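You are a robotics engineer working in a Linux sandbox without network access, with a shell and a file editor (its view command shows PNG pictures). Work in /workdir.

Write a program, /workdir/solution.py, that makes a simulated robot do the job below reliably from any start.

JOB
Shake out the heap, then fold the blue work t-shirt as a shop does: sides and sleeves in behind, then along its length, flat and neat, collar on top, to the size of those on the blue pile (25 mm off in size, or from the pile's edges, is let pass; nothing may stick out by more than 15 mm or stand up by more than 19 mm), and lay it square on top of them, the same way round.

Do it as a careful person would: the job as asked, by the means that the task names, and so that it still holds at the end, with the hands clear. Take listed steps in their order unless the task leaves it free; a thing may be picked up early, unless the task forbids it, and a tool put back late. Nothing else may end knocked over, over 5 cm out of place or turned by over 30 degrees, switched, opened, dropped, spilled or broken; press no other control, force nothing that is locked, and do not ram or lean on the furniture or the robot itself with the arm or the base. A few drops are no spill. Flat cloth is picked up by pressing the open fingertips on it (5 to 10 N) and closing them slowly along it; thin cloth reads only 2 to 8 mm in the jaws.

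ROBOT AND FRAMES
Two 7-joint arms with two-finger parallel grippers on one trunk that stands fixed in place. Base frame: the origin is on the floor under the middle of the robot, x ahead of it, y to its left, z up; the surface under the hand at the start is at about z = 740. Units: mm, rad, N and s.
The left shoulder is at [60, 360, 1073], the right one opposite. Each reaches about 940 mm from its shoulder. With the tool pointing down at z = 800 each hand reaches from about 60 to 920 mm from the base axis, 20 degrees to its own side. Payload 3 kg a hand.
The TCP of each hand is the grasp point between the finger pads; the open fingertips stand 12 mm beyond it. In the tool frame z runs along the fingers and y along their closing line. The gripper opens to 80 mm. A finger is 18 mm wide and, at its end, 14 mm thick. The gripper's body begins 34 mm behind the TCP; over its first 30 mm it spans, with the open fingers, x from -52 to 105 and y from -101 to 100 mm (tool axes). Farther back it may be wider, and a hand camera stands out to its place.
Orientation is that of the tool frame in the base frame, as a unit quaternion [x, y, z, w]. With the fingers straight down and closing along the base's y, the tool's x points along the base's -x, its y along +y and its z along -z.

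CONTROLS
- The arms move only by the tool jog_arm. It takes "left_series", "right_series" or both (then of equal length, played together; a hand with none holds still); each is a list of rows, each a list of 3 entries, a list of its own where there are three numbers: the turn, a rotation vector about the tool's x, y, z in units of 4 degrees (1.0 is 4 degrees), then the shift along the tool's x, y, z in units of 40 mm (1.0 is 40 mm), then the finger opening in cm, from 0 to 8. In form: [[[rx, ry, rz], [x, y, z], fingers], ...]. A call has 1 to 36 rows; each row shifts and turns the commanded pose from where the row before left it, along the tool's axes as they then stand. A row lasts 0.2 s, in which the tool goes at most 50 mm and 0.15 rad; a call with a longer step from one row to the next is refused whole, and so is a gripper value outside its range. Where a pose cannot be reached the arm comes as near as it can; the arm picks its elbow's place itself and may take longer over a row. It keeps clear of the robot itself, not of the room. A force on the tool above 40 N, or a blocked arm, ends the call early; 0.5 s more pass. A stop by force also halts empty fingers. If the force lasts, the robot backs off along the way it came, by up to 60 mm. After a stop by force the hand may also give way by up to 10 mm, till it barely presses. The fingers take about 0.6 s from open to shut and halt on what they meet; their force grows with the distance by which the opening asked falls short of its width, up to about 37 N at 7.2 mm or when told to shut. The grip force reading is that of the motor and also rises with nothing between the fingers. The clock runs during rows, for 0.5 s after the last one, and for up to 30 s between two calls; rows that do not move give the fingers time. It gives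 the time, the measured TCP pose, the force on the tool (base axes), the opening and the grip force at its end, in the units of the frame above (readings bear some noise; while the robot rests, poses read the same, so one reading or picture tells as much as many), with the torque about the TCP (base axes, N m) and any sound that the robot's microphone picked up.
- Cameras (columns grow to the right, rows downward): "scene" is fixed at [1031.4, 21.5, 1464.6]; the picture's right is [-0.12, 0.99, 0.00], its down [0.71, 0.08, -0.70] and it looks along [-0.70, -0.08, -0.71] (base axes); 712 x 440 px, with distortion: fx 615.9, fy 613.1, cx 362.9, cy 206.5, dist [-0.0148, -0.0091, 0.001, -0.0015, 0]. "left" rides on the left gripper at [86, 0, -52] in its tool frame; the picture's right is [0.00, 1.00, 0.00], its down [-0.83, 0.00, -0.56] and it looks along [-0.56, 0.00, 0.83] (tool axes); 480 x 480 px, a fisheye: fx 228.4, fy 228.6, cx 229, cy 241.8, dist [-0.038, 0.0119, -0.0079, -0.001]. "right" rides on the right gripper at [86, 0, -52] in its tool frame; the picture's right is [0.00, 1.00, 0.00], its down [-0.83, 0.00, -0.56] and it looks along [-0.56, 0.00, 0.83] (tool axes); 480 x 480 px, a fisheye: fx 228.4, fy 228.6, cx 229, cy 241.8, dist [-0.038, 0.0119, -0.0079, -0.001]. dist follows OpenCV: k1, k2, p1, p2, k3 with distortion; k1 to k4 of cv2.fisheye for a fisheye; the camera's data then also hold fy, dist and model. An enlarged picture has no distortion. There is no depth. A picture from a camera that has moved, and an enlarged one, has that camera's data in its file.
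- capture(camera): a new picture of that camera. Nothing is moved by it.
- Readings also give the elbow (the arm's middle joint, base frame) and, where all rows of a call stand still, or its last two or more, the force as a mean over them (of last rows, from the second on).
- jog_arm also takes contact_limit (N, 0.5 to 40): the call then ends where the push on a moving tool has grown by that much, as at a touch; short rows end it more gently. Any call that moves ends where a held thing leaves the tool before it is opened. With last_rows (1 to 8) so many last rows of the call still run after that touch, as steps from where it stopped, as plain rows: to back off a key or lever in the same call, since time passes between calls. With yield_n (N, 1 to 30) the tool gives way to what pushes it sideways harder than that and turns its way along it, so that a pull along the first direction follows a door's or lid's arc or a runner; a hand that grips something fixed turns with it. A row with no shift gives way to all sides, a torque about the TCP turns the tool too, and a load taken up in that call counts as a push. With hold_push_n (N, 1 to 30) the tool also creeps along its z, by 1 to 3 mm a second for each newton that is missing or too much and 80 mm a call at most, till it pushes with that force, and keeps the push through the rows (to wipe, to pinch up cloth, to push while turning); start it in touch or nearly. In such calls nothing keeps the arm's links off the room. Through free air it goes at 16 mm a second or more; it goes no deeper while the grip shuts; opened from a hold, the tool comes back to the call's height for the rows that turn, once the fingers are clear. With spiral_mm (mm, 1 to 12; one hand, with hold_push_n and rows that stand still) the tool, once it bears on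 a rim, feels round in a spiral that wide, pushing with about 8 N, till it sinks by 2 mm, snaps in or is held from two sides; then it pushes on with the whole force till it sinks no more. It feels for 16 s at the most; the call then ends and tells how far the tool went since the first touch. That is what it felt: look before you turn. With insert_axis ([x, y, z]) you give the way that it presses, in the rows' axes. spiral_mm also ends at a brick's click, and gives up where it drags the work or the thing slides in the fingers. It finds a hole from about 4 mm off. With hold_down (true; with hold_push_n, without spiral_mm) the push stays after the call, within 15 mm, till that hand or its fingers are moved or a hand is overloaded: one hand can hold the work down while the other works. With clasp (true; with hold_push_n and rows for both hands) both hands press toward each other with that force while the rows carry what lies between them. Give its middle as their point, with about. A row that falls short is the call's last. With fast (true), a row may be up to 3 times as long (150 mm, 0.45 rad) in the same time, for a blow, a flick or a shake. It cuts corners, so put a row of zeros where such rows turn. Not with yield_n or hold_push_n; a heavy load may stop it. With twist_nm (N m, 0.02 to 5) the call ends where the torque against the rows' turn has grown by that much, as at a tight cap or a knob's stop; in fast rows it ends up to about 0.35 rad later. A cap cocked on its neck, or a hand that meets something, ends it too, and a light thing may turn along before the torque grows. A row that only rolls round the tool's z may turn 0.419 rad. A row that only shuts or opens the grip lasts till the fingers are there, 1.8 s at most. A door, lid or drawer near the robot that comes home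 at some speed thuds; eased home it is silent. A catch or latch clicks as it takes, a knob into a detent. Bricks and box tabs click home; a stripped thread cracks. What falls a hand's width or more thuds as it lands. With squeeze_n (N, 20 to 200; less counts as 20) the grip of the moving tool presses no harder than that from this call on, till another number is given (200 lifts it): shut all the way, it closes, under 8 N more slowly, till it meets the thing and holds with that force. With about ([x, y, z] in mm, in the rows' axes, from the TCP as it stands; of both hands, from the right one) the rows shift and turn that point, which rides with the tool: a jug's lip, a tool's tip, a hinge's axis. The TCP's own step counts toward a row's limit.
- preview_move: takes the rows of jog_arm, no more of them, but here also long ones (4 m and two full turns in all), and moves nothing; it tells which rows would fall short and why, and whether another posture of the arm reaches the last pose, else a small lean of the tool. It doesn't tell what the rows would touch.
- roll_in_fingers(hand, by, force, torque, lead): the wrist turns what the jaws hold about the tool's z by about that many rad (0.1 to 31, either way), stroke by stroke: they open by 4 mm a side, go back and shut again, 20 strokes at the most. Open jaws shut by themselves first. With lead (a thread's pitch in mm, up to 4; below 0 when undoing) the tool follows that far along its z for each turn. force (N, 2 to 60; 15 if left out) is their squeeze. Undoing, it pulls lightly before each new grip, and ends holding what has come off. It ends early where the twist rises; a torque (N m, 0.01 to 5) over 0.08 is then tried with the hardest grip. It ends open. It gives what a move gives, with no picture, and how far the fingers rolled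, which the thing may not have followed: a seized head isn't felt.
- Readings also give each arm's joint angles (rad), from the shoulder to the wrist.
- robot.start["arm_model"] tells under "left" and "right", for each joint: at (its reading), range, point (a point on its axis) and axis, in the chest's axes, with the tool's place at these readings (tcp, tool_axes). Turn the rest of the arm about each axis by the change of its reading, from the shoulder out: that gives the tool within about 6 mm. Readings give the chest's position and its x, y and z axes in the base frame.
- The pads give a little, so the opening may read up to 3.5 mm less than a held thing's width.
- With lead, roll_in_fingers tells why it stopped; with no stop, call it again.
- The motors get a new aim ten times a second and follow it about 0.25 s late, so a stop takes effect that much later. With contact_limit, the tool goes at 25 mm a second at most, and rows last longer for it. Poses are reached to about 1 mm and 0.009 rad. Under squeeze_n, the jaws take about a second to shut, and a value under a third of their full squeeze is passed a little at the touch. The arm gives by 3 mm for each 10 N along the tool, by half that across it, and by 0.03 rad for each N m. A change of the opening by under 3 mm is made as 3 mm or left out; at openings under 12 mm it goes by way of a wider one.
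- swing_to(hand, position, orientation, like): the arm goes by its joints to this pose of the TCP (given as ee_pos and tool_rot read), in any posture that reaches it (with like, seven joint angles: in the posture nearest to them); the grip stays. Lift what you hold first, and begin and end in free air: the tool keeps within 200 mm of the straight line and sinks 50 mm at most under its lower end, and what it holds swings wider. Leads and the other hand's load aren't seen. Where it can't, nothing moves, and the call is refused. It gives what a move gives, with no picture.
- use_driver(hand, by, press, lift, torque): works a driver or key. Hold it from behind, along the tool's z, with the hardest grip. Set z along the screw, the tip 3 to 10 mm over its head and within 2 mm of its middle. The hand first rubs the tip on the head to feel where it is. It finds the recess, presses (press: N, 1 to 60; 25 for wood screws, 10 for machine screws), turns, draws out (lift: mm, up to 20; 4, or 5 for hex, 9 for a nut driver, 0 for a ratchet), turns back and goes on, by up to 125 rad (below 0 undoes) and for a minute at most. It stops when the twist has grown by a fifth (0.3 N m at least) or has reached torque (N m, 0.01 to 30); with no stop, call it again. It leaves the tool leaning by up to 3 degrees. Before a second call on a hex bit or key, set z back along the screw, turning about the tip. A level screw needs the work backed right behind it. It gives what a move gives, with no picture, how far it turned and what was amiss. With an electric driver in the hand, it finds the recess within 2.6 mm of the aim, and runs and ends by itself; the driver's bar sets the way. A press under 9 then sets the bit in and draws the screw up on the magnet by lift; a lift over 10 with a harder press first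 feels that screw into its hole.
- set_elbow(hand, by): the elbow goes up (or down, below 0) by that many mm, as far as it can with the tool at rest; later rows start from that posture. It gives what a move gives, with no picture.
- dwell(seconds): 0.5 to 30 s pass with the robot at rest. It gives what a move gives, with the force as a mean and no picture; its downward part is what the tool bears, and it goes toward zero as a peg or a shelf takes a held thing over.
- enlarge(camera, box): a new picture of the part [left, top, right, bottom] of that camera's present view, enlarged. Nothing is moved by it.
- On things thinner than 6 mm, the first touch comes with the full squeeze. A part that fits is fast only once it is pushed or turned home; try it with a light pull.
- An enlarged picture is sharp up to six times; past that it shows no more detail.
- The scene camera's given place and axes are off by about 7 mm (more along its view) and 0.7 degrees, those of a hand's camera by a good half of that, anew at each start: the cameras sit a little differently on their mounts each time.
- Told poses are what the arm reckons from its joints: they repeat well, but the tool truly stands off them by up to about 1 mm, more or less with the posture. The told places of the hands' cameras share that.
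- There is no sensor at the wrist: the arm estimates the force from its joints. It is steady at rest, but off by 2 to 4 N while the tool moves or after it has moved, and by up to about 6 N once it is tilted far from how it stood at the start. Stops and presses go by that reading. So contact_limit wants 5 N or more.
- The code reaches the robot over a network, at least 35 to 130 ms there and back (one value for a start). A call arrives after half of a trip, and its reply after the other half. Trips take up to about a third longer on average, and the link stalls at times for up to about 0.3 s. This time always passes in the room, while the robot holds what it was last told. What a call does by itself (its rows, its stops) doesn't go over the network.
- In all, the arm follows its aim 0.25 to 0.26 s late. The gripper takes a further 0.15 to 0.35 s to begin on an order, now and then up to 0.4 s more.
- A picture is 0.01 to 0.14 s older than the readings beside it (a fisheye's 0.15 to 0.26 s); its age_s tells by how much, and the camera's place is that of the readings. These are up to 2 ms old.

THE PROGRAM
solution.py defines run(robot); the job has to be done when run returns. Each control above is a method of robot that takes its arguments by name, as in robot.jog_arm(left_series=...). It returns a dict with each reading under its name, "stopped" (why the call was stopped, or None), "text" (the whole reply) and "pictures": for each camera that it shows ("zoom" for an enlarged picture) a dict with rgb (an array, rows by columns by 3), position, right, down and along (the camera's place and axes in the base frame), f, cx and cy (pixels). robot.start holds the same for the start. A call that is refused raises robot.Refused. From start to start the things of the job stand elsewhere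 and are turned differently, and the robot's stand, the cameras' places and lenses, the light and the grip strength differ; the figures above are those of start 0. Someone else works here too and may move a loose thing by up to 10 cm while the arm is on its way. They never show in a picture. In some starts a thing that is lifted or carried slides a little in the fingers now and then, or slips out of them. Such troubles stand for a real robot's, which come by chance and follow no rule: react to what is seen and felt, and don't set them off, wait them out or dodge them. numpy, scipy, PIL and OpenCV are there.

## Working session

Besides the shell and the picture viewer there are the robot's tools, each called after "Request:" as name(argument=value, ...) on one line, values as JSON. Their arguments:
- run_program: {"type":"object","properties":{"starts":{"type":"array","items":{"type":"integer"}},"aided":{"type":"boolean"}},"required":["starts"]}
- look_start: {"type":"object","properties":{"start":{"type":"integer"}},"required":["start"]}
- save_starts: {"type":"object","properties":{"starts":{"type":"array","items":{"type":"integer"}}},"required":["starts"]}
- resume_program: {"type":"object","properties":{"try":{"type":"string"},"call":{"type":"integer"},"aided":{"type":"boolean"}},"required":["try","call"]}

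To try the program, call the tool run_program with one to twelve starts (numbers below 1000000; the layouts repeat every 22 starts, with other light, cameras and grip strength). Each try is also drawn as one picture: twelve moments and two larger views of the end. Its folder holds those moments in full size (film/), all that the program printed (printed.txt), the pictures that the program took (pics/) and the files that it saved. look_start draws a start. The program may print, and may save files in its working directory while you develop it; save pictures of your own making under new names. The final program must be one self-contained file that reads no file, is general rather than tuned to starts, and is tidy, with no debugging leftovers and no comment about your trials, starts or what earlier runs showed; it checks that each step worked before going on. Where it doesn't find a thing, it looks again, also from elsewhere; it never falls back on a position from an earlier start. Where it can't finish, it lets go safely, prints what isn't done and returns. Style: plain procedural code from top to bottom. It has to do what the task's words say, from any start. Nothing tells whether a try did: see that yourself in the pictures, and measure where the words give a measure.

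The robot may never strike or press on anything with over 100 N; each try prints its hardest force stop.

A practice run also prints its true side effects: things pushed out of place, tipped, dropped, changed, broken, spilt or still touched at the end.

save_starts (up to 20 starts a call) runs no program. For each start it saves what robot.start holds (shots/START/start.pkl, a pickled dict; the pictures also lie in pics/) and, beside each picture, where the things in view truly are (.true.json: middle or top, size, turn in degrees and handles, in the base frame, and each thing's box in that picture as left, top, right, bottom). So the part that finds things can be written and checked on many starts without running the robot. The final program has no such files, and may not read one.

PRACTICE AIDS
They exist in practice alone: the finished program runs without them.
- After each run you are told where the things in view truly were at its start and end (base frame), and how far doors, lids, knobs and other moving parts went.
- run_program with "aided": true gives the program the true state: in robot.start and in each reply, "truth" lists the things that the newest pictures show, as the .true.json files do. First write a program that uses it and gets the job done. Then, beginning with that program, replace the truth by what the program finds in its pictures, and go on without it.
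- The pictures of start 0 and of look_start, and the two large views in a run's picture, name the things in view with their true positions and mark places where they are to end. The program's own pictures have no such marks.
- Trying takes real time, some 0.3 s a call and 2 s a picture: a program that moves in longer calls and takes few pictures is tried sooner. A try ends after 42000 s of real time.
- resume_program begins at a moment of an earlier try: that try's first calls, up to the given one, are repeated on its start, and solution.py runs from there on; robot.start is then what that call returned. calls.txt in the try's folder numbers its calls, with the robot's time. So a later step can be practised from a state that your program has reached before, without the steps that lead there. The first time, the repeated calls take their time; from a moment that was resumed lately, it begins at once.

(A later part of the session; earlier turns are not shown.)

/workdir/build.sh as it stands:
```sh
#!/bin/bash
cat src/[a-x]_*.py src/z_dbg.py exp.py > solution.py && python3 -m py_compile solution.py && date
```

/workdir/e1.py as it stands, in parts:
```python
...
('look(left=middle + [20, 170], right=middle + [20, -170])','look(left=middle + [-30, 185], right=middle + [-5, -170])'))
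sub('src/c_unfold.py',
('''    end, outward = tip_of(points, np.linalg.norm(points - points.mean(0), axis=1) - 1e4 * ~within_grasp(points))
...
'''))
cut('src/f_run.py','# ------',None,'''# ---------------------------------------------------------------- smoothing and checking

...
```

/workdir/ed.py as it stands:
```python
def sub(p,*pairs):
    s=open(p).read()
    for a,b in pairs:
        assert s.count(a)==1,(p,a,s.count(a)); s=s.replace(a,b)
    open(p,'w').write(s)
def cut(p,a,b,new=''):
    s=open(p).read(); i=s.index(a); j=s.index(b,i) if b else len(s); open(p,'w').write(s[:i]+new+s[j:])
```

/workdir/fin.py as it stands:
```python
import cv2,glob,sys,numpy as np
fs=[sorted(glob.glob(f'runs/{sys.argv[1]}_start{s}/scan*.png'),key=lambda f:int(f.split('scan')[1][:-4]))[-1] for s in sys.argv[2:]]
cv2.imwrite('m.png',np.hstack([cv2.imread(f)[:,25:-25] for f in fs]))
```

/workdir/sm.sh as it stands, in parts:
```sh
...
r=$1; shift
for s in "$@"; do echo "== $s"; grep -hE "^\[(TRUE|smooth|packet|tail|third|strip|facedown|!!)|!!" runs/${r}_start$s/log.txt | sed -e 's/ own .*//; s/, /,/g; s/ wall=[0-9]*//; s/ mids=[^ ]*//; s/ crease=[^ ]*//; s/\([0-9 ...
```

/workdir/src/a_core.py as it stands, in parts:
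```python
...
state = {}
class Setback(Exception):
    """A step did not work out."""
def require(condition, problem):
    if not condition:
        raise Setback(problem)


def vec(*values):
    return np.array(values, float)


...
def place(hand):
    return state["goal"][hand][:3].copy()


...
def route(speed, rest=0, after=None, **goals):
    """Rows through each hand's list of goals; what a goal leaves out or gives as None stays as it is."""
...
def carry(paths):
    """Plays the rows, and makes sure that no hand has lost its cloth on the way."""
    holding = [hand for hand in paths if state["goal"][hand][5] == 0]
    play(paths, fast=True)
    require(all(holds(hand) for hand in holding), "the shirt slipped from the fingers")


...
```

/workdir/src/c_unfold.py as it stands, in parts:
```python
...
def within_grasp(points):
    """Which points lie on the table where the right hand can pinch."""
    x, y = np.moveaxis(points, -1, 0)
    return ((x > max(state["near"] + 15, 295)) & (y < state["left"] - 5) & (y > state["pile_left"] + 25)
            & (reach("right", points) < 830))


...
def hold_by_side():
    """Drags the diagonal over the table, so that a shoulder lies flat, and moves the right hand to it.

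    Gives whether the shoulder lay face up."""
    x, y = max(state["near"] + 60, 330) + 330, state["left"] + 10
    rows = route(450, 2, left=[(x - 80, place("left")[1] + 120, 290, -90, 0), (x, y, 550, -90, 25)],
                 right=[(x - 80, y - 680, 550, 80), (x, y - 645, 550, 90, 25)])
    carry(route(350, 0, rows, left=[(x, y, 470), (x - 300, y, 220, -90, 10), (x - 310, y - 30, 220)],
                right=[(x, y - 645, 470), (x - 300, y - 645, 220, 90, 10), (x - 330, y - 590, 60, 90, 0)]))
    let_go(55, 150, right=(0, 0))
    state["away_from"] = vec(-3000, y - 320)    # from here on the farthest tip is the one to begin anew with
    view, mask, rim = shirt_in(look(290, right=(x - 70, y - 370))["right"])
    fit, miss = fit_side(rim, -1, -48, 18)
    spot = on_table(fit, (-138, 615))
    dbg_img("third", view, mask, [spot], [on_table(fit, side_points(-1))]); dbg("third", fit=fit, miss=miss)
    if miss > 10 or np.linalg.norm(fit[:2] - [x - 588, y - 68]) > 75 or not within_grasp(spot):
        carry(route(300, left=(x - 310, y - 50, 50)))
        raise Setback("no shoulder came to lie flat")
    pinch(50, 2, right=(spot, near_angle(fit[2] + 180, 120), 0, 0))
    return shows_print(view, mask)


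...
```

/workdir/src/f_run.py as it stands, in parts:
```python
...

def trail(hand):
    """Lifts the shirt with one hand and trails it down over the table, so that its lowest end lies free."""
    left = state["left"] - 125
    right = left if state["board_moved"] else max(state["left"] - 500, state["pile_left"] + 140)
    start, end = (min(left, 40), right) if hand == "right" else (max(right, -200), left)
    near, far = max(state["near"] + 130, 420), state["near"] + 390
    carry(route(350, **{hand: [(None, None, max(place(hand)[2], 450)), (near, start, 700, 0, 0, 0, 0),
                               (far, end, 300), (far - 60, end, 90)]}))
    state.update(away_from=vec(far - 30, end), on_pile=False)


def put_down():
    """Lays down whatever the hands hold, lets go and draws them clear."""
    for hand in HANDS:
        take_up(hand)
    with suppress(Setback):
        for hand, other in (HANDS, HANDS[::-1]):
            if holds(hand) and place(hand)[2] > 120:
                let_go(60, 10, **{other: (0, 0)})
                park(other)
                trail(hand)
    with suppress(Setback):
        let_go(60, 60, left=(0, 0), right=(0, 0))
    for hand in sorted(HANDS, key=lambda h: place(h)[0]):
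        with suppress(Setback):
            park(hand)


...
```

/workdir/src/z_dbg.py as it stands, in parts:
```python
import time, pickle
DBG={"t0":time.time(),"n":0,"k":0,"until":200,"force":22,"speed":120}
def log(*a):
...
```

```bash
cd /workdir && for s in 3 4 7 8 6 11 5; do echo == $s; grep -E "^\[(survey|heap|tail|third|open|facedown|strip|!! setback)" runs/038_start$s/log.txt | cut -c1-150 | sed 's/ own .*//; s/wall=[0-9]* //' ; done 2>&1 | head -230
```

```text
== 3
[survey] t=8.1 near=286.0 left=228.0 pile_left=-559.1
[heap] t=13.3 area=45652.0 end=[436.5, 80.0]
[tail] t=35.5 end=[531.0, -7.2] out=[0.1, 1.0]
[third] t=53.0 fit=[82.6, 176.4, -46.5] miss=4.7
[open] t=76.9 fit=[495.8, 149.8, -94.0] miss=1.9 corner=[-208.2, -7.2]
[open] t=109.1 fit=[444.1, 173.3, -89.6] miss=4.5 corner=[-236.5, -7.6]
[facedown] t=136.0 fit=[430.6, 154.0, -89.7] miss=6.2 hemwidth=365.0 armpit=363.9 crease=[301.9, -174.4] up=-92.4
[!! setback injected at facedown setback] t=136.0 wall=1072
[heap] t=150.4 area=257676.0 end=[780.2, -356.6]
[tail] t=172.1 end=[522.6, -29.2] out=[-0.3, 0.9]
[third] t=188.2 fit=[148.3, 377.7, -67.9] miss=19.7
[!! setback no shoulder came to lie flat setback] t=189.6 wall=1445
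[heap] t=204.9 area=114904.0 end=[548.1, 3.6]
[!! setback the shirt is not in view setback] t=231.6 wall=1732
[heap] t=260.1 area=56200.0 end=[463.3, -97.3]
[tail] t=278.1 end=[456.6, -1.3] out=[-0.4, 0.9]
[third] t=299.4 fit=[14.1, 122.8, -34.0] miss=5.5
[!! setback no shoulder came to lie flat setback] t=301.1 wall=2327
[heap] t=316.6 area=151884.0 end=[636.6, 94.9]
[tail] t=342.0 end=[597.8, -47.2] out=[0.0, 1.0]
[third] t=362.8 fit=[23.6, 151.0, -37.9] miss=6.3
[open] t=399.3 fit=[396.8, 192.0, -87.1] miss=7.2 corner=[23.0, 56.9]
[!! setback the shirt did not come to lie open setback] t=399.3 wall=3019
[heap] t=413.8 area=163892.0 end=[775.9, -296.9]
[tail] t=438.9 end=[615.8, -81.2] out=[0.2, 1.0]
[third] t=459.6 fit=[7.7, 170.3, -38.5] miss=5.7
[!! setback no shoulder came to lie flat setback] t=461.1 wall=3568
[heap] t=476.4 area=149344.0 end=[630.7, 110.3]
[tail] t=502.2 end=[502.7, -35.5] out=[-0.1, 1.0]
[third] t=523.3 fit=[8.1, 170.6, -37.2] miss=6.2
[!! setback no shoulder came to lie flat setback] t=524.9 wall=4227
[heap] t=544.7 area=155592.0 end=[630.0, 109.1]
[tail] t=570.6 end=[547.3, 2.7] out=[0.2, 1.0]
[third] t=591.7 fit=[81.0, 140.5, -42.8] miss=3.8
[open] t=628.7 fit=[524.5, 173.7, -98.0] miss=3.7 corner=[-194.7, 15.1]
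[facedown] t=655.1 fit=[436.2, 167.0, -89.8] miss=3.9 hemwidth=347.9 armpit=366.1 crease=[303.8, -159.0] up=-91.8
[strip] t=676.5 widths=[268.1, 280.6, 278.5, 276.5, 280.1, 276.6, 278.6, 278.3] length=683.9 crease=[314.0, -120.2] up=-91.4
== 4
[survey] t=8.0 near=344.0 left=80.0 pile_left=-701.6
[heap] t=13.2 area=41072.0 end=[470.2, -69.1]
[tail] t=39.8 end=[563.4, -157.2] out=[0.0, 1.0]
[third] t=57.5 fit=[142.7, 29.8, -46.6] miss=5.3
[open] t=86.9 fit=[543.9, 17.9, -94.3] miss=2.2 corner=[-211.9, -1.5]
[open] t=113.2 fit=[501.6, 33.4, -92.5] miss=4.8 corner=[-220.9, -4.8]
[facedown] t=140.1 fit=[488.1, 12.3, -92.2] miss=4.4 hemwidth=367.1 armpit=346.6 crease=[356.2, -221.4] up=-90.1
[strip] t=165.0 widths=[258.4, 258.4, 266.2, 272.4, 266.4, 268.2, 270.4, 274.3] length=682.3 crease=[365.0, -299.0] up=-91.1
[!! setback injected at lifted setback] t=243.7 wall=1785
[heap] t=260.3 area=87628.0 end=[375.8, -209.1]
[heap] t=315.2 area=41312.0 end=[840.6, -97.7]
[!! setback the shirt is not in view setback] t=341.6 wall=2516
[heap] t=365.0 area=56504.0 end=[556.4, -312.9]
[tail] t=383.0 end=[585.2, -275.2] out=[-0.6, 0.8]
[!! setback the shirt was not taken by an end setback] t=383.0 wall=2868
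[heap] t=406.9 area=81632.0 end=[544.1, -67.6]
[tail] t=427.3 end=[565.0, -177.2] out=[-0.0, 1.0]
[third] t=448.2 fit=[272.2, 197.5, -76.9] miss=15.7
[!! setback no shoulder came to lie flat setback] t=450.1 wall=3462
[heap] t=464.0 area=126388.0 end=[638.2, -285.6]
[!! setback the shirt is not in view setback] t=489.6 wall=3842
[heap] t=512.4 area=52484.0 end=[718.4, -239.9]
[!! setback the shirt is not in view setback] t=536.5 wall=4435
[heap] t=563.1 area=59776.0 end=[645.9, -213.9]
[tail] t=582.4 end=[553.3, -231.3] out=[0.1, 1.0]
[third] t=604.4 fit=[173.7, -21.7, -47.3] miss=5.2
[open] t=643.0 fit=[578.1, 16.3, -99.4] miss=2.6 corner=[-213.7, -2.8]
[facedown] t=670.7 fit=[461.3, 15.7, -88.1] miss=4.3 hemwidth=365.5 armpit=341.7 crease=[361.0, -287.3] up=-89.0
[strip] t=689.5 widths=[258.0, 260.0, 266.0, 270.0, 262.0, 264.0, 268.0, 268.0] length=680.3 crease=[370.2, -292.4] up=-89.9
[!! setback the board did not go where it was pushed setback] t=743.0 wall=5823
[heap] t=754.8 area=83256.0 end=[380.6, -186.4]
[heap] t=807.7 area=39848.0 end=[764.5, 72.2]
[!! setback the shirt is not in view setback] t=833.6 wall=6376
== 7
[survey] t=8.2 near=335.8 left=272.0 pile_left=-530.1
[heap] t=13.6 area=41756.0 end=[477.4, 128.9]
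[!! setback injected at hang setback] t=34.4 wall=232
[heap] t=50.2 area=41228.0 end=[583.8, 4.5]
[!! setback the shirt is not in view setback] t=70.2 wall=464
[heap] t=96.1 area=48744.0 end=[812.6, -124.2]
[!! setback the shirt is not in view setback] t=121.4 wall=897
[heap] t=145.6 area=57152.0 end=[574.0, -12.0]
[tail] t=168.5 end=[506.6, -3.2] out=[-0.2, 1.0]
[third] t=190.0 fit=[113.8, 430.6, -65.6] miss=16.3
[!! setback no shoulder came to lie flat setback] t=191.3 wall=1527
[heap] t=205.8 area=98408.0 end=[600.3, 33.2]
[tail] t=230.8 end=[522.1, 46.3] out=[-0.0, 1.0]
[third] t=253.3 fit=[359.6, 425.7, -84.9] miss=14.2
[!! setback no shoulder came to lie flat setback] t=254.9 wall=1972
[heap] t=272.7 area=136520.0 end=[712.6, -97.2]
[tail] t=293.2 end=[490.0, 58.8] out=[-0.2, 1.0]
[third] t=315.4 fit=[150.3, 202.5, -43.6] miss=2.6
[open] t=345.3 fit=[592.7, 219.1, -103.1] miss=6.9 corner=[-190.4, 12.2]
[facedown] t=381.4 fit=[453.3, 206.7, -90.1] miss=12.4 hemwidth=359.3 armpit=345.8 crease=[337.5, -110.1] up=-90.3
[!! setback the near side was not folded in straight setback] t=381.4 wall=2862
[heap] t=394.7 area=224868.0 end=[760.1, -329.6]
[tail] t=419.9 end=[490.0, -39.1] out=[0.0, 1.0]
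[third] t=441.6 fit=[129.5, 138.8, -21.9] miss=14.6
[!! setback no shoulder came to lie flat setback] t=442.9 wall=3265
[heap] t=458.1 area=199272.0 end=[766.0, -129.9]
[tail] t=483.3 end=[536.3, -57.4] out=[0.7, 0.7]
[!! setback the shirt was not taken by an end setback] t=483.3 wall=3551
[heap] t=510.9 area=77636.0 end=[508.9, 154.0]
[tail] t=533.0 end=[496.6, -61.3] out=[-0.4, 0.9]
[!! setback the shirt was not taken by an end setback] t=533.0 wall=4066
[heap] t=555.4 area=90156.0 end=[593.3, 128.2]
[tail] t=579.2 end=[508.9, 22.7] out=[-0.3, 1.0]
[third] t=598.2 fit=[165.3, 346.2, -73.6] miss=13.2
[!! setback no shoulder came to lie flat setback] t=599.6 wall=4764
[heap] t=615.1 area=97872.0 end=[600.3, -113.1]
[tail] t=640.3 end=[474.4, 50.8] out=[0.0, 1.0]
[third] t=663.6 fit=[85.0, 4.1, -26.7] miss=11.3
[!! setback no shoulder came to lie flat setback] t=665.5 wall=5173
[heap] t=679.8 area=172408.0 end=[726.0, -140.5]
[tail] t=699.7 end=[554.0, -41.2] out=[-0.2, 1.0]
[third] t=721.8 fit=[105.0, 193.1, -27.7] miss=18.3
[!! setback no shoulder came to lie flat setback] t=723.9 wall=5560
[heap] t=738.8 area=170828.0 end=[744.4, -236.5]
[tail] t=764.1 end=[555.0, 8.7] out=[0.1, 1.0]
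[third] t=786.8 fit=[358.1, 349.5, -87.7] miss=14.3
[!! setback no shoulder came to lie flat setback] t=788.8 wall=5955
== 8
[survey] t=10.2 near=380.0 left=274.0 pile_left=-433.2
[heap] t=15.6 area=47892.0 end=[518.0, 92.1]
[tail] t=39.2 end=[627.2, 32.8] out=[-0.1, 1.0]
[third] t=61.0 fit=[170.7, 209.6, -45.6] miss=6.7
[open] t=91.0 fit=[582.8, 227.8, -93.1] miss=2.7 corner=[-201.9, -1.5]
[!! setback injected at open setback] t=91.0 wall=779
[heap] t=106.6 area=264496.0 end=[886.7, -314.7]
[!! setback stopped in row 17 (right hand): the held thing left the tool; the commanded pose is now the measured one setback] t=125.5 wall=936
[heap] t=141.1 area=39348.0 end=[469.5, -75.0]
[tail] t=159.6 end=[533.3, -69.3] out=[-0.2, 1.0]
[!! setback the shirt was not taken by an end setback] t=159.6 wall=1154
[heap] t=182.6 area=75628.0 end=[486.5, 73.8]
[heap] t=188.4 area=75352.0 end=[486.5, 73.8]
[tail] t=206.6 end=[656.0, -55.4] out=[0.5, 0.9]
[!! setback the shirt was not taken by an end setback] t=206.6 wall=1490
[heap] t=231.4 area=106184.0 end=[642.3, 188.3]
[tail] t=254.2 end=[656.1, 0.7] out=[0.3, 0.9]
[third] t=275.7 fit=[137.9, 373.4, -49.9] miss=15.3
[!! setback no shoulder came to lie flat setback] t=277.1 wall=1993
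[heap] t=294.2 area=163988.0 end=[725.5, 132.2]
[tail] t=319.3 end=[604.7, 36.7] out=[0.2, 1.0]
[third] t=337.1 fit=[313.8, 402.0, -73.4] miss=16.0
[!! setback no shoulder came to lie flat setback] t=338.8 wall=2421
[heap] t=353.9 area=133396.0 end=[726.3, -56.9]
[tail] t=374.2 end=[466.0, 26.5] out=[-0.2, 1.0]
[third] t=397.0 fit=[198.8, 221.2, -44.1] miss=8.6
[open] t=434.8 fit=[485.8, 249.0, -85.2] miss=4.8 corner=[65.3, 3.1]
[!! setback the shirt did not come to lie open setback] t=434.8 wall=3538
[heap] t=451.1 area=171476.0 end=[876.1, -226.8]
[tail] t=477.1 end=[616.6, -25.3] out=[-0.2, 1.0]
[third] t=497.9 fit=[221.2, 485.8, -69.0] miss=17.5
[!! setback no shoulder came to lie flat setback] t=499.3 wall=4128
[heap] t=516.1 area=113252.0 end=[661.8, 29.7]
[tail] t=542.5 end=[515.8, 42.5] out=[0.0, 1.0]
[third] t=564.1 fit=[421.0, 404.3, -77.6] miss=18.6
[!! setback no shoulder came to lie flat setback] t=565.5 wall=4751
[heap] t=581.0 area=171620.0 end=[780.7, -142.2]
[tail] t=607.1 end=[565.9, 52.9] out=[0.3, 1.0]
[third] t=630.0 fit=[211.3, 193.8, -43.2] miss=4.2
[open] t=667.6 fit=[622.0, 229.7, -98.1] miss=5.4 corner=[-240.3, 9.9]
[facedown] t=696.9 fit=[471.8, 228.4, -83.1] miss=3.4 hemwidth=346.3 armpit=355.1 crease=[394.8, -82.7] up=-91.2
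[strip] t=722.6 widths=[280.3, 280.3, 276.3, 270.3, 274.3, 274.0, 282.2, 286.2] length=671.0 crease=[405.7, -50.0] up=-90.8
== 6
[survey] t=8.1 near=342.0 left=174.0 pile_left=-621.1
[heap] t=13.3 area=42820.0 end=[480.1, 70.8]
[tail] t=36.6 end=[586.0, -67.4] out=[-0.0, 1.0]
[third] t=58.9 fit=[122.7, 113.9, -45.5] miss=6.3
[!! setback injected at span setback] t=75.4 wall=637
[heap] t=99.4 area=98208.0 end=[499.3, 161.4]
[tail] t=121.4 end=[498.4, -79.4] out=[-0.4, 0.9]
[third] t=142.8 fit=[692.7, 285.4, -121.2] miss=11.3
[!! setback no shoulder came to lie flat setback] t=144.5 wall=1163
[heap] t=159.8 area=179592.0 end=[731.8, -304.0]
[tail] t=185.8 end=[515.8, -51.2] out=[0.4, 0.9]
[third] t=204.0 fit=[157.8, 90.0, -42.6] miss=3.4
[open] t=233.0 fit=[575.0, 100.3, -96.3] miss=2.9 corner=[-199.7, 1.1]
[open] t=260.0 fit=[487.8, 114.3, -89.3] miss=3.9 corner=[-243.6, 2.0]
[facedown] t=286.4 fit=[489.5, 96.9, -90.6] miss=6.4 hemwidth=369.1 armpit=361.3 crease=[355.8, -248.0] up=-91.6
[strip] t=309.1 widths=[278.6, 280.5, 286.2, 282.6, 286.2, 284.5, 286.0, 280.1] length=679.7 crease=[365.4, -73.0] up=-91.5
== 11
[survey] t=7.8 near=292.0 left=176.0 pile_left=-614.6
[heap] t=13.3 area=42656.0 end=[405.0, 43.9]
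[tail] t=30.7 end=[541.7, -79.3] out=[-0.2, 1.0]
[third] t=51.7 fit=[69.1, 124.9, -44.6] miss=6.7
[open] t=82.1 fit=[471.4, 116.5, -92.1] miss=2.0 corner=[-199.0, -5.2]
[open] t=111.7 fit=[452.6, 125.1, -90.2] miss=4.7 corner=[-226.6, -3.3]
[facedown] t=137.8 fit=[438.8, 101.2, -90.2] miss=4.3 hemwidth=376.9 armpit=365.3 crease=[302.6, -193.3] up=-90.2
[strip] t=157.1 widths=[274.3, 274.3, 276.2, 278.3, 274.3, 274.3, 276.3, 276.2] length=681.7 crease=[314.0, -164.8] up=-90.9
[!! setback injected at smooth setback] t=296.3 wall=2138
[heap] t=407.7 area=52684.0 end=[466.0, 126.0]
[tail] t=431.6 end=[572.4, -79.2] out=[0.3, 1.0]
[third] t=450.0 fit=[234.4, 293.8, -78.7] miss=15.4
[!! setback no shoulder came to lie flat setback] t=452.6 wall=2875
[heap] t=468.5 area=118232.0 end=[588.2, -226.6]
[tail] t=503.1 end=[455.5, -61.5] out=[-0.0, 1.0]
[third] t=523.6 fit=[45.3, -204.7, -7.5] miss=8.7
[!! setback no shoulder came to lie flat setback] t=525.7 wall=3364
[heap] t=541.6 area=194132.0 end=[698.8, -228.4]
[tail] t=565.6 end=[454.7, -93.5] out=[0.2, 1.0]
[third] t=581.4 fit=[40.8, 130.5, -38.9] miss=5.2
[open] t=611.7 fit=[442.7, 167.6, -90.6] miss=3.2 corner=[-183.9, 7.3]
[open] t=638.1 fit=[460.4, 128.3, -91.3] miss=4.1 corner=[-208.1, -2.9]
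[facedown] t=668.3 fit=[430.6, 107.4, -89.9] miss=4.8 hemwidth=374.4 armpit=363.1 crease=[298.3, -215.1] up=-90.1
[strip] t=687.8 widths=[270.0, 270.1, 272.1, 278.0, 276.1, 272.1, 272.1, 270.0] length=681.1 crease=[311.5, -203.8] up=-90.3
== 5
[survey] t=8.8 near=242.0 left=236.0 pile_left=-500.3
[heap] t=13.7 area=41716.0 end=[349.2, 55.4]
[tail] t=36.2 end=[515.5, -23.1] out=[-0.2, 1.0]
[third] t=52.5 fit=[59.6, 189.5, -45.6] miss=4.8
[open] t=81.6 fit=[458.8, 207.7, -91.5] miss=2.7 corner=[-205.6, -9.5]
[open] t=109.1 fit=[452.9, 200.3, -91.3] miss=3.1 corner=[-233.4, -9.5]
[facedown] t=139.3 fit=[444.4, 188.6, -90.4] miss=5.9 hemwidth=384.6 armpit=367.5 crease=[303.7, -98.6] up=-89.9
[strip] t=160.9 widths=[272.2, 274.2, 276.1, 278.0, 272.2, 274.2, 280.1, 280.2] length=686.2 crease=[311.8, -115.4] up=-90.7
[!! setback injected at strip setback] t=160.9 wall=1270
[heap] t=178.8 area=177604.0 end=[325.7, 200.1]
[tail] t=202.1 end=[498.0, -57.1] out=[0.1, 1.0]
[third] t=223.3 fit=[321.9, 475.9, -93.9] miss=11.0
[!! setback no shoulder came to lie flat setback] t=224.8 wall=1737
[heap] t=241.1 area=125636.0 end=[633.8, -55.5]
[tail] t=262.3 end=[411.6, -5.2] out=[-0.2, 1.0]
[third] t=284.0 fit=[97.7, 180.0, -45.0] miss=5.0
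[open] t=314.7 fit=[487.0, 212.9, -93.9] miss=5.3 corner=[-214.8, -10.2]
[facedown] t=344.5 fit=[450.1, 192.1, -90.9] miss=3.3 hemwidth=370.4 armpit=366.6 crease=[306.1, -88.3] up=-89.5
[strip] t=369.1 widths=[276.1, 278.1, 278.1, 278.1, 270.1, 272.1, 280.0, 284.1] length=688.7 crease=[317.0, -115.6] up=-90.4
```

```bash
cd /workdir && cat grid.py && ls runs/038_start3/ | grep -E "third|open" | tr '\n' ' ' && echo && ls runs/038_start8/ | grep -E "third|open" | tr '\n' ' ' && ls runs/038_start7/ | grep -E "facedown" | tr '\n' ' '; cat exp038.py; nproc
```

```text
import sys,cv2,numpy as np,glob,os
# grid.py cols width files... ; table maps (500x800) are cropped
cols,w=int(sys.argv[1]),int(sys.argv[2]); ims=[]
for f in sys.argv[3:]:
    im=cv2.imread(f)
    if im is None: continue
    if im.shape[0]==500 and im.shape[1] in (800,850): im=im[70:490,60:620] if "pile" not in f else im[70:490,280:840]
    h=int(w*0.75); s=min(w/im.shape[1],h/im.shape[0]); im=cv2.resize(im,None,fx=s,fy=s,interpolation=cv2.INTER_AREA if s<1 else cv2.INTER_CUBIC)
    c=np.zeros((h,w,3),'u1'); c[:im.shape[0],:im.shape[1]]=im[:h,:w]
    cv2.putText(c,f.replace('runs/','').replace('start','s')[:-4],(3,13),0,0.42,(0,255,255),1); ims.append(c)
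while len(ims)%cols: ims.append(np.zeros_like(ims[0]))
cv2.imwrite('m.png',np.vstack([np.hstack(ims[i:i+cols]) for i in range(0,len(ims),cols)]))
d06_third.png d07_open.png d08_open.png d14_third.png d22_third.png d27_third.png d28_open.png d33_third.png d38_third.png d43_third.png d44_open.png 
d06_third.png d07_open.png d25_third.png d30_third.png d35_third.png d36_open.png d41_third.png d46_third.png d51_third.png d52_open.png d27_facedown.png class Enough(BaseException): pass
DBG["until"]=750
real_dbg, real_run = dbg, run
CASES={(380,274):"open",(344,174):"span",(242,236):"strip",(344,80):"lifted",(292,176):"smooth",(336,272):"hang",(284,228):"facedown"}
def dbg(tag,*a,**k):
    real_dbg(tag,*a,**k)
    if "left" not in state: return
    case=CASES[min(CASES,key=lambda c:abs(c[0]-state["near"])+abs(c[1]-state["left"]))]
    if tag=="third": DBG["lines"]=0
    if tag=="line": DBG["lines"]+=1
    if tag==case and not DBG.get("done"):
        DBG["done"]=True
        if case=="span": let_go(40,10,left=(0,0))
        if case=="hang": let_go(40,10,right=(0,0))
        raise Setback("injected at "+case)
    if tag=="drawn" and DBG.get("done") and DBG["lines"]==2: raise Enough()
def run(robot):
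    with suppress(Enough): real_run(robot)
2
```

```bash
cd /workdir && python3 grid.py 3 520 runs/038_start3/d06_third.png runs/038_start3/d27_third.png runs/038_start3/d28_open.png runs/038_start3/d33_third.png runs/038_start8/d35_third.png runs/038_start8/d36_open.png runs/038_start7/d27_facedown.png runs/038_start7/d26_open.png runs/038_start3/d22_third.png
```

```text
(no output)
```

View /workdir/m.png

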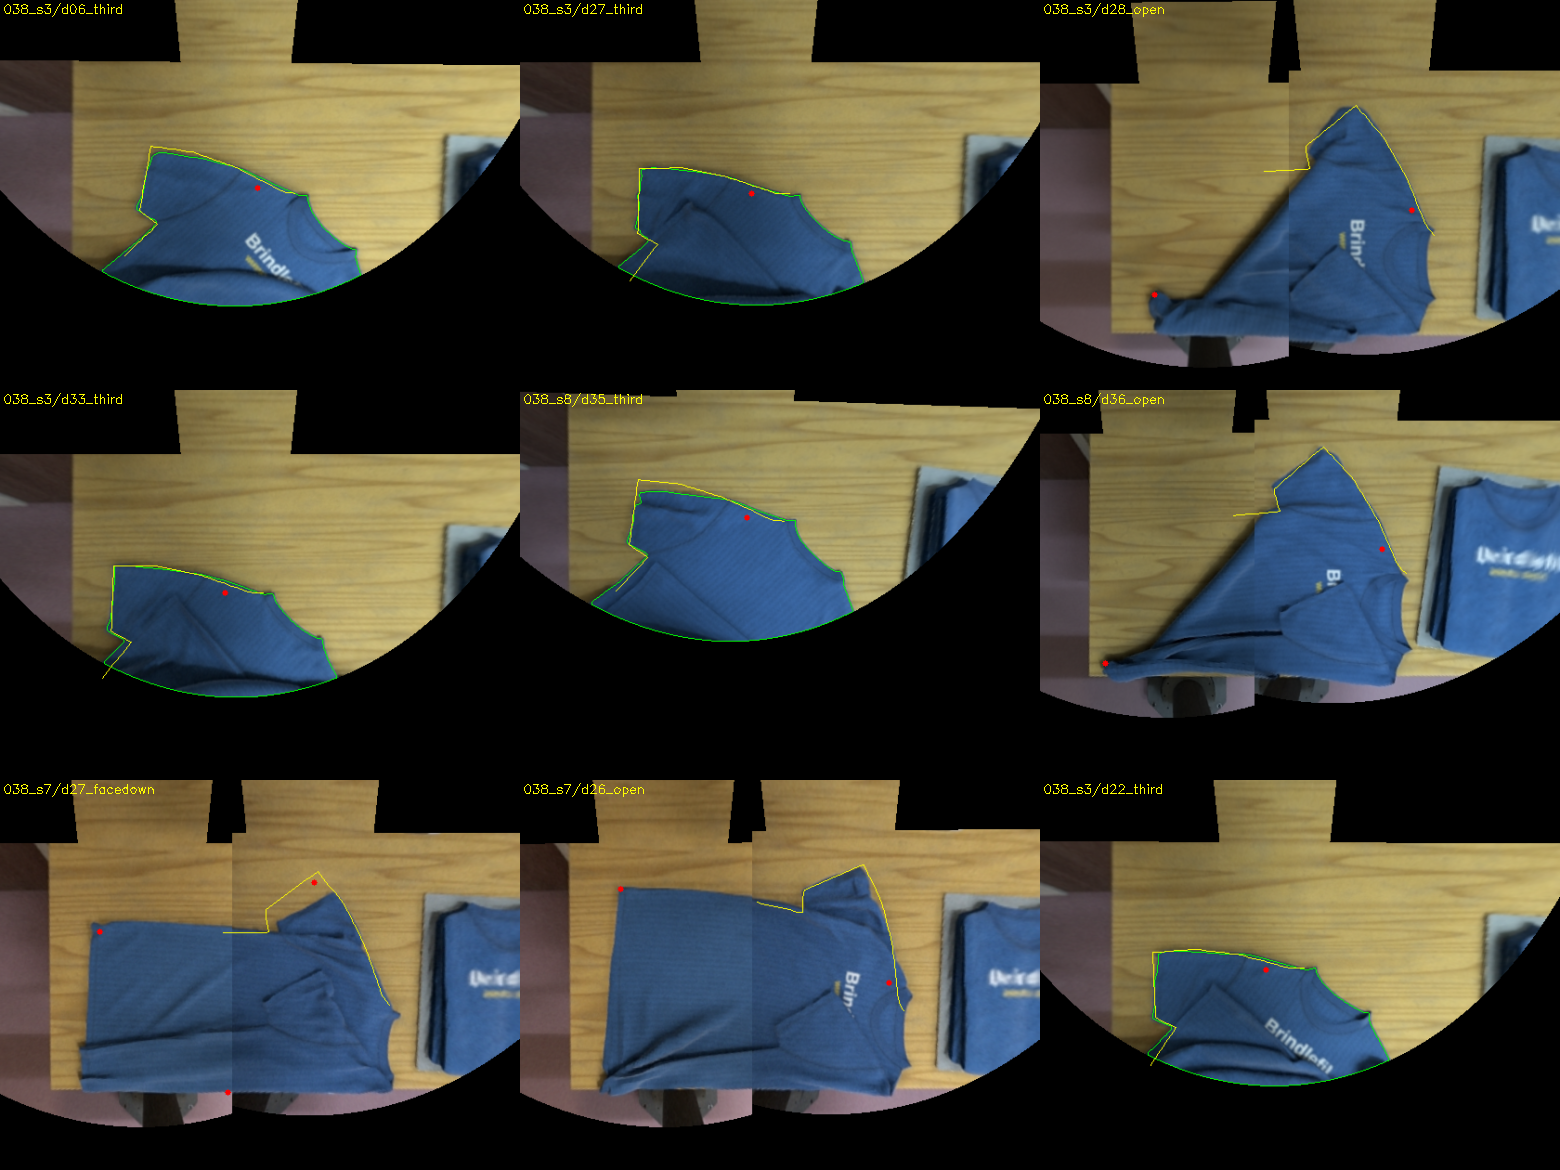

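```bash
cd /workdir && cp -r src old/src038 && python3 - <<'E'
from ed import *
cut('src/f_run.py','def trail(hand):','def put_down','''def trail(hand):
    """Lifts the shirt with one hand and trails it down over the table, so that its ends lie free."""
    left = state["left"] - 125
    right = left if state["board_moved"] else max(state["left"] - 580, state["pile_left"] + 140)
    near, far = max(state["near"] + 130, 420), state["near"] + 380
    if hand == "right":
        start, end = vec(near, min(left, 40)), vec(far, right)
    else:
        start, end = vec(near, max(right, -250)), vec(far, max(min(left, 40), right))
    carry(route(350, **{hand: [(None, None, max(place(hand)[2], 450)), (*start, 700, 0, 0, 0, 0),
                               (*(0.7 * start + 0.3 * end), 0.68 * np.linalg.norm(end - start)), (*end, 35)]}))
    state.update(away_from=end if hand == "right" else start, on_pile=False)    # the left hand holds a true end


''')
sub('src/c_unfold.py',('''    if miss > 10 or np.linalg.norm(fit[:2] - [x - 588, y - 68]) > 75 or not within_grasp(spot):
        carry(route(300, left=(x - 310, y - 50, 50)))
        raise Setback("no shoulder came to lie flat")
''','''    require(miss < 10 and np.linalg.norm(fit[:2] - [x - 588, y - 68]) < 75 and within_grasp(spot),
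            "no shoulder came to lie flat")
'''))
sub('src/z_dbg.py',('"until":200','"until":700'))
E
: > exp.py; ./build.sh
```

```text
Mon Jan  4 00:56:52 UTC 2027
```

Request:
run_program(starts=[24,25,26,27,30,31,33,34], aided=true)

```text
start 24: the program ran to its end; ended at 401 s after 198 calls; force stops 0; side effects: none; picture: runs/039_start24/film.png
truly, at the start (base frame, mm): blue work t-shirt middle [613.0, 98.0, 784.0], its own corners (two of the hem, then the upper outer ends) [[568.0, 181.0, 744.0], [635.0, 96.0, 742.0], [463.0, 119.0, 752.0], [641.0, 185.0, 741.0]], the middle of its top edge [629.0, -17.0, 744.0], 12% lying open
truly, at the end (base frame, mm): blue work t-shirt middle [553.0, -752.0, 798.0], its own corners (two of the hem, then the upper outer ends) [[710.0, -703.0, 793.0], [678.0, -850.0, 797.0], [593.0, -713.0, 793.0], [563.0, -810.0, 802.0]], the middle of its top edge [724.0, -757.0, 796.0], 27% lying open; folded blue t-shirt middle [565.0, -749.0, 777.0], turned -89.0 degrees; folded blue t-shirt middle [582.0, -745.0, 757.0], turned -92.0 degrees; shirt board middle [571.0, -745.0, 744.0], turned -91.0 degrees

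start 25: the program ran to its end; ended at 379 s after 196 calls; force stops 0; side effects: none; picture: runs/039_start25/film.png
truly, at the start (base frame, mm): blue work t-shirt middle [585.0, 31.0, 784.0], its own corners (two of the hem, then the upper outer ends) [[567.0, 124.0, 744.0], [605.0, 22.0, 742.0], [449.0, 98.0, 752.0], [638.0, 105.0, 741.0]], the middle of its top edge [564.0, -83.0, 744.0], 12% lying open
truly, at the end (base frame, mm): blue work t-shirt middle [507.0, -751.0, 798.0], its own corners (two of the hem, then the upper outer ends) [[672.0, -718.0, 800.0], [654.0, -848.0, 802.0], [553.0, -723.0, 792.0], [515.0, -804.0, 806.0]], the middle of its top edge [672.0, -748.0, 800.0], 27% lying open; folded blue t-shirt middle [507.0, -741.0, 777.0], turned -97.0 degrees; folded blue t-shirt middle [523.0, -742.0, 757.0], turned -100.0 degrees; shirt board middle [514.0, -737.0, 744.0], turned -98.0 degrees

start 26: the program ran to its end; ended at 382 s after 192 calls; force stops 0; side effects: none; picture: runs/039_start26/film.png
truly, at the start (base frame, mm): blue work t-shirt middle [607.0, -131.0, 784.0], its own corners (two of the hem, then the upper outer ends) [[598.0, -36.0, 744.0], [627.0, -142.0, 742.0], [478.0, -53.0, 752.0], [667.0, -62.0, 741.0]], the middle of its top edge [577.0, -243.0, 744.0], 12% lying open
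truly, at the end (base frame, mm): blue work t-shirt middle [546.0, -876.0, 798.0], its own corners (two of the hem, then the upper outer ends) [[716.0, -851.0, 794.0], [669.0, -971.0, 801.0], [574.0, -832.0, 795.0], [557.0, -934.0, 800.0]], the middle of its top edge [712.0, -891.0, 800.0], 27% lying open; folded blue t-shirt middle [549.0, -874.0, 777.0], turned -96.0 degrees; folded blue t-shirt middle [565.0, -876.0, 757.0], turned -99.0 degrees; shirt board middle [556.0, -871.0, 744.0], turned -98.0 degrees

start 27: the program ran to its end; ended at 349 s after 180 calls; force stops 0; side effects: none; picture: runs/039_start27/film.png
truly, at the start (base frame, mm): blue work t-shirt middle [496.0, 8.0, 784.0], its own corners (two of the hem, then the upper outer ends) [[475.0, 101.0, 744.0], [517.0, 0.0, 742.0], [358.0, 71.0, 752.0], [547.0, 84.0, 741.0]], the middle of its top edge [479.0, -106.0, 744.0], 12% lying open
truly, at the end (base frame, mm): blue work t-shirt middle [456.0, -675.0, 798.0], its own corners (two of the hem, then the upper outer ends) [[617.0, -636.0, 795.0], [597.0, -736.0, 804.0], [505.0, -635.0, 792.0], [475.0, -732.0, 800.0]], the middle of its top edge [628.0, -677.0, 796.0], 28% lying open; folded blue t-shirt middle [460.0, -676.0, 777.0], turned -93.0 degrees; folded blue t-shirt middle [476.0, -676.0, 757.0], turned -95.0 degrees; shirt board middle [466.0, -672.0, 744.0], turned -94.0 degrees

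start 30: the program ran to its end; ended at 342 s after 180 calls; force stops 0; side effects: none; picture: runs/039_start30/film.png
truly, at the start (base frame, mm): blue work t-shirt middle [673.0, 89.0, 784.0], its own corners (two of the hem, then the upper outer ends) [[627.0, 173.0, 744.0], [695.0, 87.0, 742.0], [523.0, 111.0, 752.0], [701.0, 176.0, 741.0]], the middle of its top edge [689.0, -25.0, 744.0], 12% lying open
truly, at the end (base frame, mm): blue work t-shirt middle [632.0, -633.0, 798.0], its own corners (two of the hem, then the upper outer ends) [[804.0, -606.0, 796.0], [772.0, -721.0, 801.0], [665.0, -659.0, 792.0], [611.0, -661.0, 800.0]], the middle of its top edge [793.0, -643.0, 799.0], 26% lying open; folded blue t-shirt middle [636.0, -627.0, 777.0], turned -97.0 degrees; folded blue t-shirt middle [652.0, -629.0, 757.0], turned -99.0 degrees; shirt board middle [642.0, -624.0, 744.0], turned -98.0 degrees

start 31: the program ran to its end; ended at 378 s after 197 calls; force stops 0; side effects: none; picture: runs/039_start31/film.png
truly, at the start (base frame, mm): blue work t-shirt middle [555.0, 3.0, 784.0], its own corners (two of the hem, then the upper outer ends) [[566.0, 97.0, 744.0], [571.0, -12.0, 742.0], [445.0, 108.0, 752.0], [628.0, 57.0, 741.0]], the middle of its top edge [501.0, -100.0, 744.0], 12% lying open
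truly, at the end (base frame, mm): blue work t-shirt middle [545.0, -747.0, 798.0], its own corners (two of the hem, then the upper outer ends) [[711.0, -698.0, 795.0], [674.0, -842.0, 797.0], [591.0, -706.0, 797.0], [571.0, -799.0, 810.0]], the middle of its top edge [711.0, -744.0, 796.0], 27% lying open; folded blue t-shirt middle [554.0, -745.0, 777.0], turned -87.0 degrees; folded blue t-shirt middle [570.0, -738.0, 757.0], turned -90.0 degrees; shirt board middle [560.0, -741.0, 744.0], turned -88.0 degrees

start 33: the program ran to its end; ended at 361 s after 180 calls; force stops 0; side effects: none; picture: runs/039_start33/film.png
truly, at the start (base frame, mm): blue work t-shirt middle [519.0, -59.0, 784.0], its own corners (two of the hem, then the upper outer ends) [[538.0, 34.0, 744.0], [534.0, -75.0, 742.0], [418.0, 54.0, 752.0], [596.0, -10.0, 741.0]], the middle of its top edge [457.0, -157.0, 744.0], 12% lying open
truly, at the end (base frame, mm): blue work t-shirt middle [515.0, -797.0, 797.0], its own corners (two of the hem, then the upper outer ends) [[678.0, -753.0, 795.0], [667.0, -851.0, 795.0], [556.0, -733.0, 797.0], [553.0, -852.0, 801.0]], the middle of its top edge [677.0, -790.0, 795.0], 27% lying open; folded blue t-shirt middle [522.0, -796.0, 777.0], turned -88.0 degrees; folded blue t-shirt middle [539.0, -790.0, 757.0], turned -91.0 degrees; shirt board middle [529.0, -792.0, 744.0], turned -89.0 degrees

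start 34: the program ran to its end; ended at 370 s after 183 calls; force stops 0; side effects: none; picture: runs/039_start34/film.png
truly, at the start (base frame, mm): blue work t-shirt middle [588.0, -65.0, 784.0], its own corners (two of the hem, then the upper outer ends) [[561.0, 26.0, 745.0], [609.0, -72.0, 742.0], [446.0, -11.0, 752.0], [634.0, 14.0, 741.0]], the middle of its top edge [577.0, -180.0, 744.0], 12% lying open
truly, at the end (base frame, mm): blue work t-shirt middle [566.0, -777.0, 798.0], its own corners (two of the hem, then the upper outer ends) [[721.0, -744.0, 794.0], [714.0, -824.0, 797.0], [601.0, -725.0, 797.0], [595.0, -833.0, 801.0]], the middle of its top edge [724.0, -767.0, 792.0], 27% lying open; folded blue t-shirt middle [572.0, -776.0, 777.0], turned -86.0 degrees; folded blue t-shirt middle [587.0, -767.0, 757.0], turned -88.0 degrees; shirt board middle [578.0, -771.0, 744.0], turned -87.0 degrees
```

```bash
cd /workdir && for s in 24 25 26 27 30 31 33 34; do echo == $s; grep -hE "^\[(TRUE|smooth|pushed|!!)|!!" runs/039_start$s/log.txt | sed -e 's/ own .*//; s/, /,/g; s/ wall=[0-9]*//; s/\([0-9]\)\.[0-9]\([],]\)/\1\2/g; s/ q=[^ ]*//g; s/ hem.cuffs=[^ ]*//' | cut -c1-170; grep -h "^\[pile\]" runs/039_start$s/log.txt | sed -n '1p;$p' | sed 's/ own .*//; s/.*true=//' ; cat runs/039_start$s/printed.txt | head -5; done; python3 fin.py 039 24 25 26 27; cp m.png m1.png; python3 fin.py 039 30 31 33 34
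```

```text
== 24
   jog t=175.4 rows=0 | r [394,150,757] err=[3,0,-3] 0.5deg F=[-1,-1,3] w=10.1 | l [628,146,756] err=[-2,0,-5] 0.3deg F=[0,-2,0] w=11.1 !! stopped in row 6 (right hand): 
[pushed] t=229.2 off=[3,3] yaw=20.0
[smooth] t=288.4 base=43.0 top=40.0 median=24.0 shorts=[6,-9] shift=[2,13] box=[-168,-136,178,148]
[TRUE] t=288.4 top=43.0 centre=[-11,-3] corners=[[-152,135],[-164,-121],[143,-139],[151,132]] neck=[160,-6]
[smooth] t=332.5 base=43.0 top=30.0 median=18.0 shorts=[5,-12] shift=[4,13] box=[-170,-144,180,152]
[TRUE] t=332.5 top=34.0 centre=[-11,-3] corners=[[-145,149],[-167,-120],[140,-140],[151,132]] neck=[160,-9]
[smooth] t=371.7 base=43.0 top=28.0 median=18.0 shorts=[6,-12] shift=[4,13] box=[-170,-146,178,150]
[TRUE] t=371.7 top=30.0 centre=[-11,-3] corners=[[-145,148],[-167,-120],[140,-142],[151,133]] neck=[160,-9]
[TRUE] t=397.4 top=30.0 centre=[-12,-3] corners=[[-168,-119],[139,-143],[151,132],[-144,149]] neck=[159,-11]
[pushed] t=397.4 off=[4,-10] yaw=-2.5
[([564, -738, 777], 0.0), ([581, -734, 757], -2.0), ([570, -734, 744], -1.0)]
[([565, -749, 777], 1.0), ([582, -745, 757], -2.0), ([571, -745, 744], -1.0)]
== 25
[pushed] t=214.2 off=[1,-0] yaw=7.1
[smooth] t=268.4 base=45.0 top=40.0 median=26.0 shorts=[-13,-1] shift=[5,25] box=[-164,-150,174,138]
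[TRUE] t=268.4 top=58.0 centre=[1,-9] corners=[[-163,120],[-131,-153],[176,-118],[161,134]] neck=[122,12]
[smooth] t=311.3 base=45.0 top=30.0 median=20.0 shorts=[-15,-2] shift=[7,26] box=[-166,-150,184,140]
[TRUE] t=311.3 top=35.0 centre=[1,-9] corners=[[-163,120],[-133,-153],[176,-118],[162,134]] neck=[164,14]
[smooth] t=350.6 base=45.0 top=30.0 median=20.0 shorts=[-18,-2] shift=[8,25] box=[-166,-150,184,140]
[TRUE] t=350.6 top=34.0 centre=[2,-9] corners=[[-163,119],[-133,-153],[172,-123],[162,134]] neck=[165,13]
[TRUE] t=375.1 top=34.0 centre=[1,-10] corners=[[-133,-152],[172,-123],[162,135],[-162,119]] neck=[165,13]
[pushed] t=375.1 off=[4,-17] yaw=-3.6
[([509, -727, 777], -2.0), ([526, -727, 757], -4.0), ([516, -724, 744], -3.0)]
[([507, -741, 777], -7.0), ([523, -742, 757], -10.0), ([514, -737, 744], -8.0)]
== 26
[pushed] t=219.8 off=[20,6] yaw=13.8
[smooth] t=274.8 base=43.0 top=44.0 median=26.0 shorts=[-5,6] shift=[-1,8] box=[-166,-140,178,140]
[TRUE] t=274.8 top=61.0 centre=[-5,-3] corners=[[-148,140],[-145,-135],[170,-123],[162,116]] neck=[159,8]
[smooth] t=316.6 base=43.0 top=30.0 median=24.0 shorts=[-7,-0] shift=[3,9] box=[-166,-142,182,140]
[TRUE] t=316.6 top=33.0 centre=[-4,-2] corners=[[-148,140],[-147,-138],[169,-123],[167,116]] neck=[164,1]
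[smooth] t=356.1 base=43.0 top=28.0 median=22.0 shorts=[-6,-3] shift=[5,10] box=[-168,-144,180,142]
[TRUE] t=356.1 top=30.0 centre=[-3,-2] corners=[[-149,140],[-148,-137],[168,-123],[159,125]] neck=[164,0]
[TRUE] t=378.1 top=30.0 centre=[-3,-2] corners=[[-147,-137],[169,-124],[160,125],[-148,140]] neck=[164,0]
[pushed] t=378.1 off=[4,-12] yaw=-6.2
[([550, -862, 777], 1.0), ([567, -857, 757], -1.0), ([557, -858, 744], 0.0)]
[([549, -874, 777], -6.0), ([565, -876, 757], -9.0), ([556, -871, 744], -8.0)]
== 27
[pushed] t=226.0 off=[-0,2] yaw=1.3
[smooth] t=280.1 base=45.0 top=32.0 median=20.0 shorts=[-6,-10] shift=[8,19] box=[-168,-150,182,144]
[TRUE] t=280.1 top=45.0 centre=[-3,1] corners=[[-161,145],[-145,-150],[160,-121],[158,143]] neck=[167,7]
[smooth] t=320.8 base=45.0 top=26.0 median=18.0 shorts=[-8,-9] shift=[8,17] box=[-170,-150,178,144]
[TRUE] t=320.8 top=33.0 centre=[-4,0] corners=[[-162,145],[-146,-151],[155,-129],[157,144]] neck=[168,8]
[TRUE] t=345.9 top=33.0 centre=[-4,1] corners=[[-162,146],[-146,-151],[155,-128],[157,144]] neck=[168,8]
[pushed] t=345.9 off=[1,-9] yaw=-0.5
[([465, -664, 777], 2.0), ([482, -658, 757], -1.0), ([472, -660, 744], 0.0)]
[([460, -676, 777], -3.0), ([476, -676, 757], -5.0), ([466, -672, 744], -4.0)]
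== 30
   jog t=173.2 rows=0 | r [428,234,757] err=[0,-2,-3] 0.4deg F=[-1,1,0] w=11.3 | l [654,226,758] err=[-1,-2,-3] 0.3deg F=[0,-1,3] w=11.3 !! stopped in row 6 (left hand): 
[pushed] t=218.2 off=[7,4] yaw=15.5
[smooth] t=272.0 base=49.0 top=34.0 median=26.0 shorts=[2,7] shift=[-5,21] box=[-166,-148,168,142]
[TRUE] t=272.0 top=65.0 centre=[-3,-5] corners=[[-155,137],[-141,-144],[169,-122],[151,128]] neck=[150,3]
[smooth] t=315.9 base=49.0 top=26.0 median=20.0 shorts=[-5,1] shift=[0,20] box=[-168,-148,178,142]
[TRUE] t=315.9 top=36.0 centre=[-3,-6] corners=[[-150,135],[-140,-145],[171,-121],[159,124]] neck=[158,4]
[TRUE] t=338.9 top=36.0 centre=[-3,-6] corners=[[-141,-144],[170,-122],[158,123],[-151,136]] neck=[158,3]
[pushed] t=338.9 off=[16,-13] yaw=-5.2
[([624, -615, 777], -6.0), ([640, -617, 757], -9.0), ([631, -612, 744], -8.0)]
[([636, -627, 777], -7.0), ([652, -629, 757], -9.0), ([642, -624, 744], -8.0)]
== 31
[pushed] t=212.8 off=[1,3] yaw=15.3
[smooth] t=272.5 base=49.0 top=40.0 median=20.0 shorts=[4,-5] shift=[1,23] box=[-166,-136,178,150]
[TRUE] t=272.5 top=47.0 centre=[-9,-2] corners=[[-153,148],[-164,-126],[147,-132],[162,122]] neck=[156,-6]
[smooth] t=314.5 base=49.0 top=32.0 median=18.0 shorts=[4,-4] shift=[0,23] box=[-168,-144,182,150]
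[TRUE] t=314.5 top=37.0 centre=[-9,-2] corners=[[-154,147],[-161,-126],[146,-132],[161,123]] neck=[156,-6]
[smooth] t=349.9 base=49.0 top=32.0 median=18.0 shorts=[4,-4] shift=[0,22] box=[-168,-146,180,148]
[TRUE] t=349.9 top=36.0 centre=[-9,-2] corners=[[-154,147],[-161,-125],[151,-127],[162,124]] neck=[157,-6]
[TRUE] t=374.9 top=36.0 centre=[-9,-2] corners=[[-154,147],[-162,-124],[151,-128],[162,124]] neck=[157,-7]
[pushed] t=374.9 off=[4,-7] yaw=0.6
[([553, -735, 777], 3.0), ([569, -728, 757], 0.0), ([560, -731, 744], 1.0)]
[([554, -745, 777], 3.0), ([570, -738, 757], 0.0), ([560, -741, 744], 2.0)]
== 33
[pushed] t=233.7 off=[1,3] yaw=6.2
[smooth] t=291.2 base=47.0 top=36.0 median=22.0 shorts=[-3,5] shift=[-1,10] box=[-166,-142,172,148]
[TRUE] t=291.2 top=39.0 centre=[-7,0] corners=[[-158,145],[-149,-140],[161,-135],[162,131]] neck=[147,-1]
[smooth] t=332.3 base=47.0 top=28.0 median=20.0 shorts=[-3,4] shift=[-1,10] box=[-166,-144,172,146]
[TRUE] t=332.3 top=33.0 centre=[-7,0] corners=[[-158,144],[-153,-139],[162,-136],[162,132]] neck=[154,1]
[TRUE] t=357.5 top=33.0 centre=[-7,-1] corners=[[-158,144],[-152,-140],[162,-136],[162,131]] neck=[155,1]
[pushed] t=357.5 off=[2,-9] yaw=3.3
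[([523, -785, 777], 4.0), ([539, -776, 757], 1.0), ([530, -780, 744], 3.0)]
[([522, -796, 777], 2.0), ([539, -790, 757], -1.0), ([529, -792, 744], 1.0)]
== 34
   jog t=179.3 rows=0 | r [379,90,757] err=[1,0,-3] 0.1deg F=[-2,1,3] w=11.3 | l [596,82,757] err=[-2,-2,-4] 0.3deg F=[1,0,3] w=12.1 !! stopped in row 6 (right hand): the
[pushed] t=232.2 off=[2,3] yaw=17.8
   jog t=258.1 rows=0 | l [380,-106,759] err=[1,4,-6] 0.6deg F=[0,0,5] w=19.1 | r [597,-112,761] err=[-1,2,-5] 0.5deg F=[0,0,5] w=18.7 !! stopped in row 6 (right hand): t
[smooth] t=293.0 base=47.0 top=50.0 median=22.0 shorts=[2,-15] shift=[7,17] box=[-168,-138,168,152]
[TRUE] t=293.0 top=67.0 centre=[-6,-1] corners=[[-144,150],[-151,-132],[147,-128],[171,112]] neck=[107,-3]
[smooth] t=339.4 base=47.0 top=28.0 median=20.0 shorts=[1,-14] shift=[7,17] box=[-168,-140,174,152]
[TRUE] t=339.4 top=39.0 centre=[-6,-1] corners=[[-145,150],[-156,-130],[145,-132],[164,118]] neck=[152,-2]
[TRUE] t=366.0 top=39.0 centre=[-6,-1] corners=[[-146,149],[-156,-131],[146,-132],[164,119]] neck=[152,-2]
[pushed] t=366.0 off=[3,-6] yaw=2.9
[([572, -765, 777], 5.0), ([587, -755, 757], 2.0), ([578, -761, 744], 4.0)]
[([572, -776, 777], 4.0), ([587, -767, 757], 2.0), ([578, -771, 744], 3.0)]
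```

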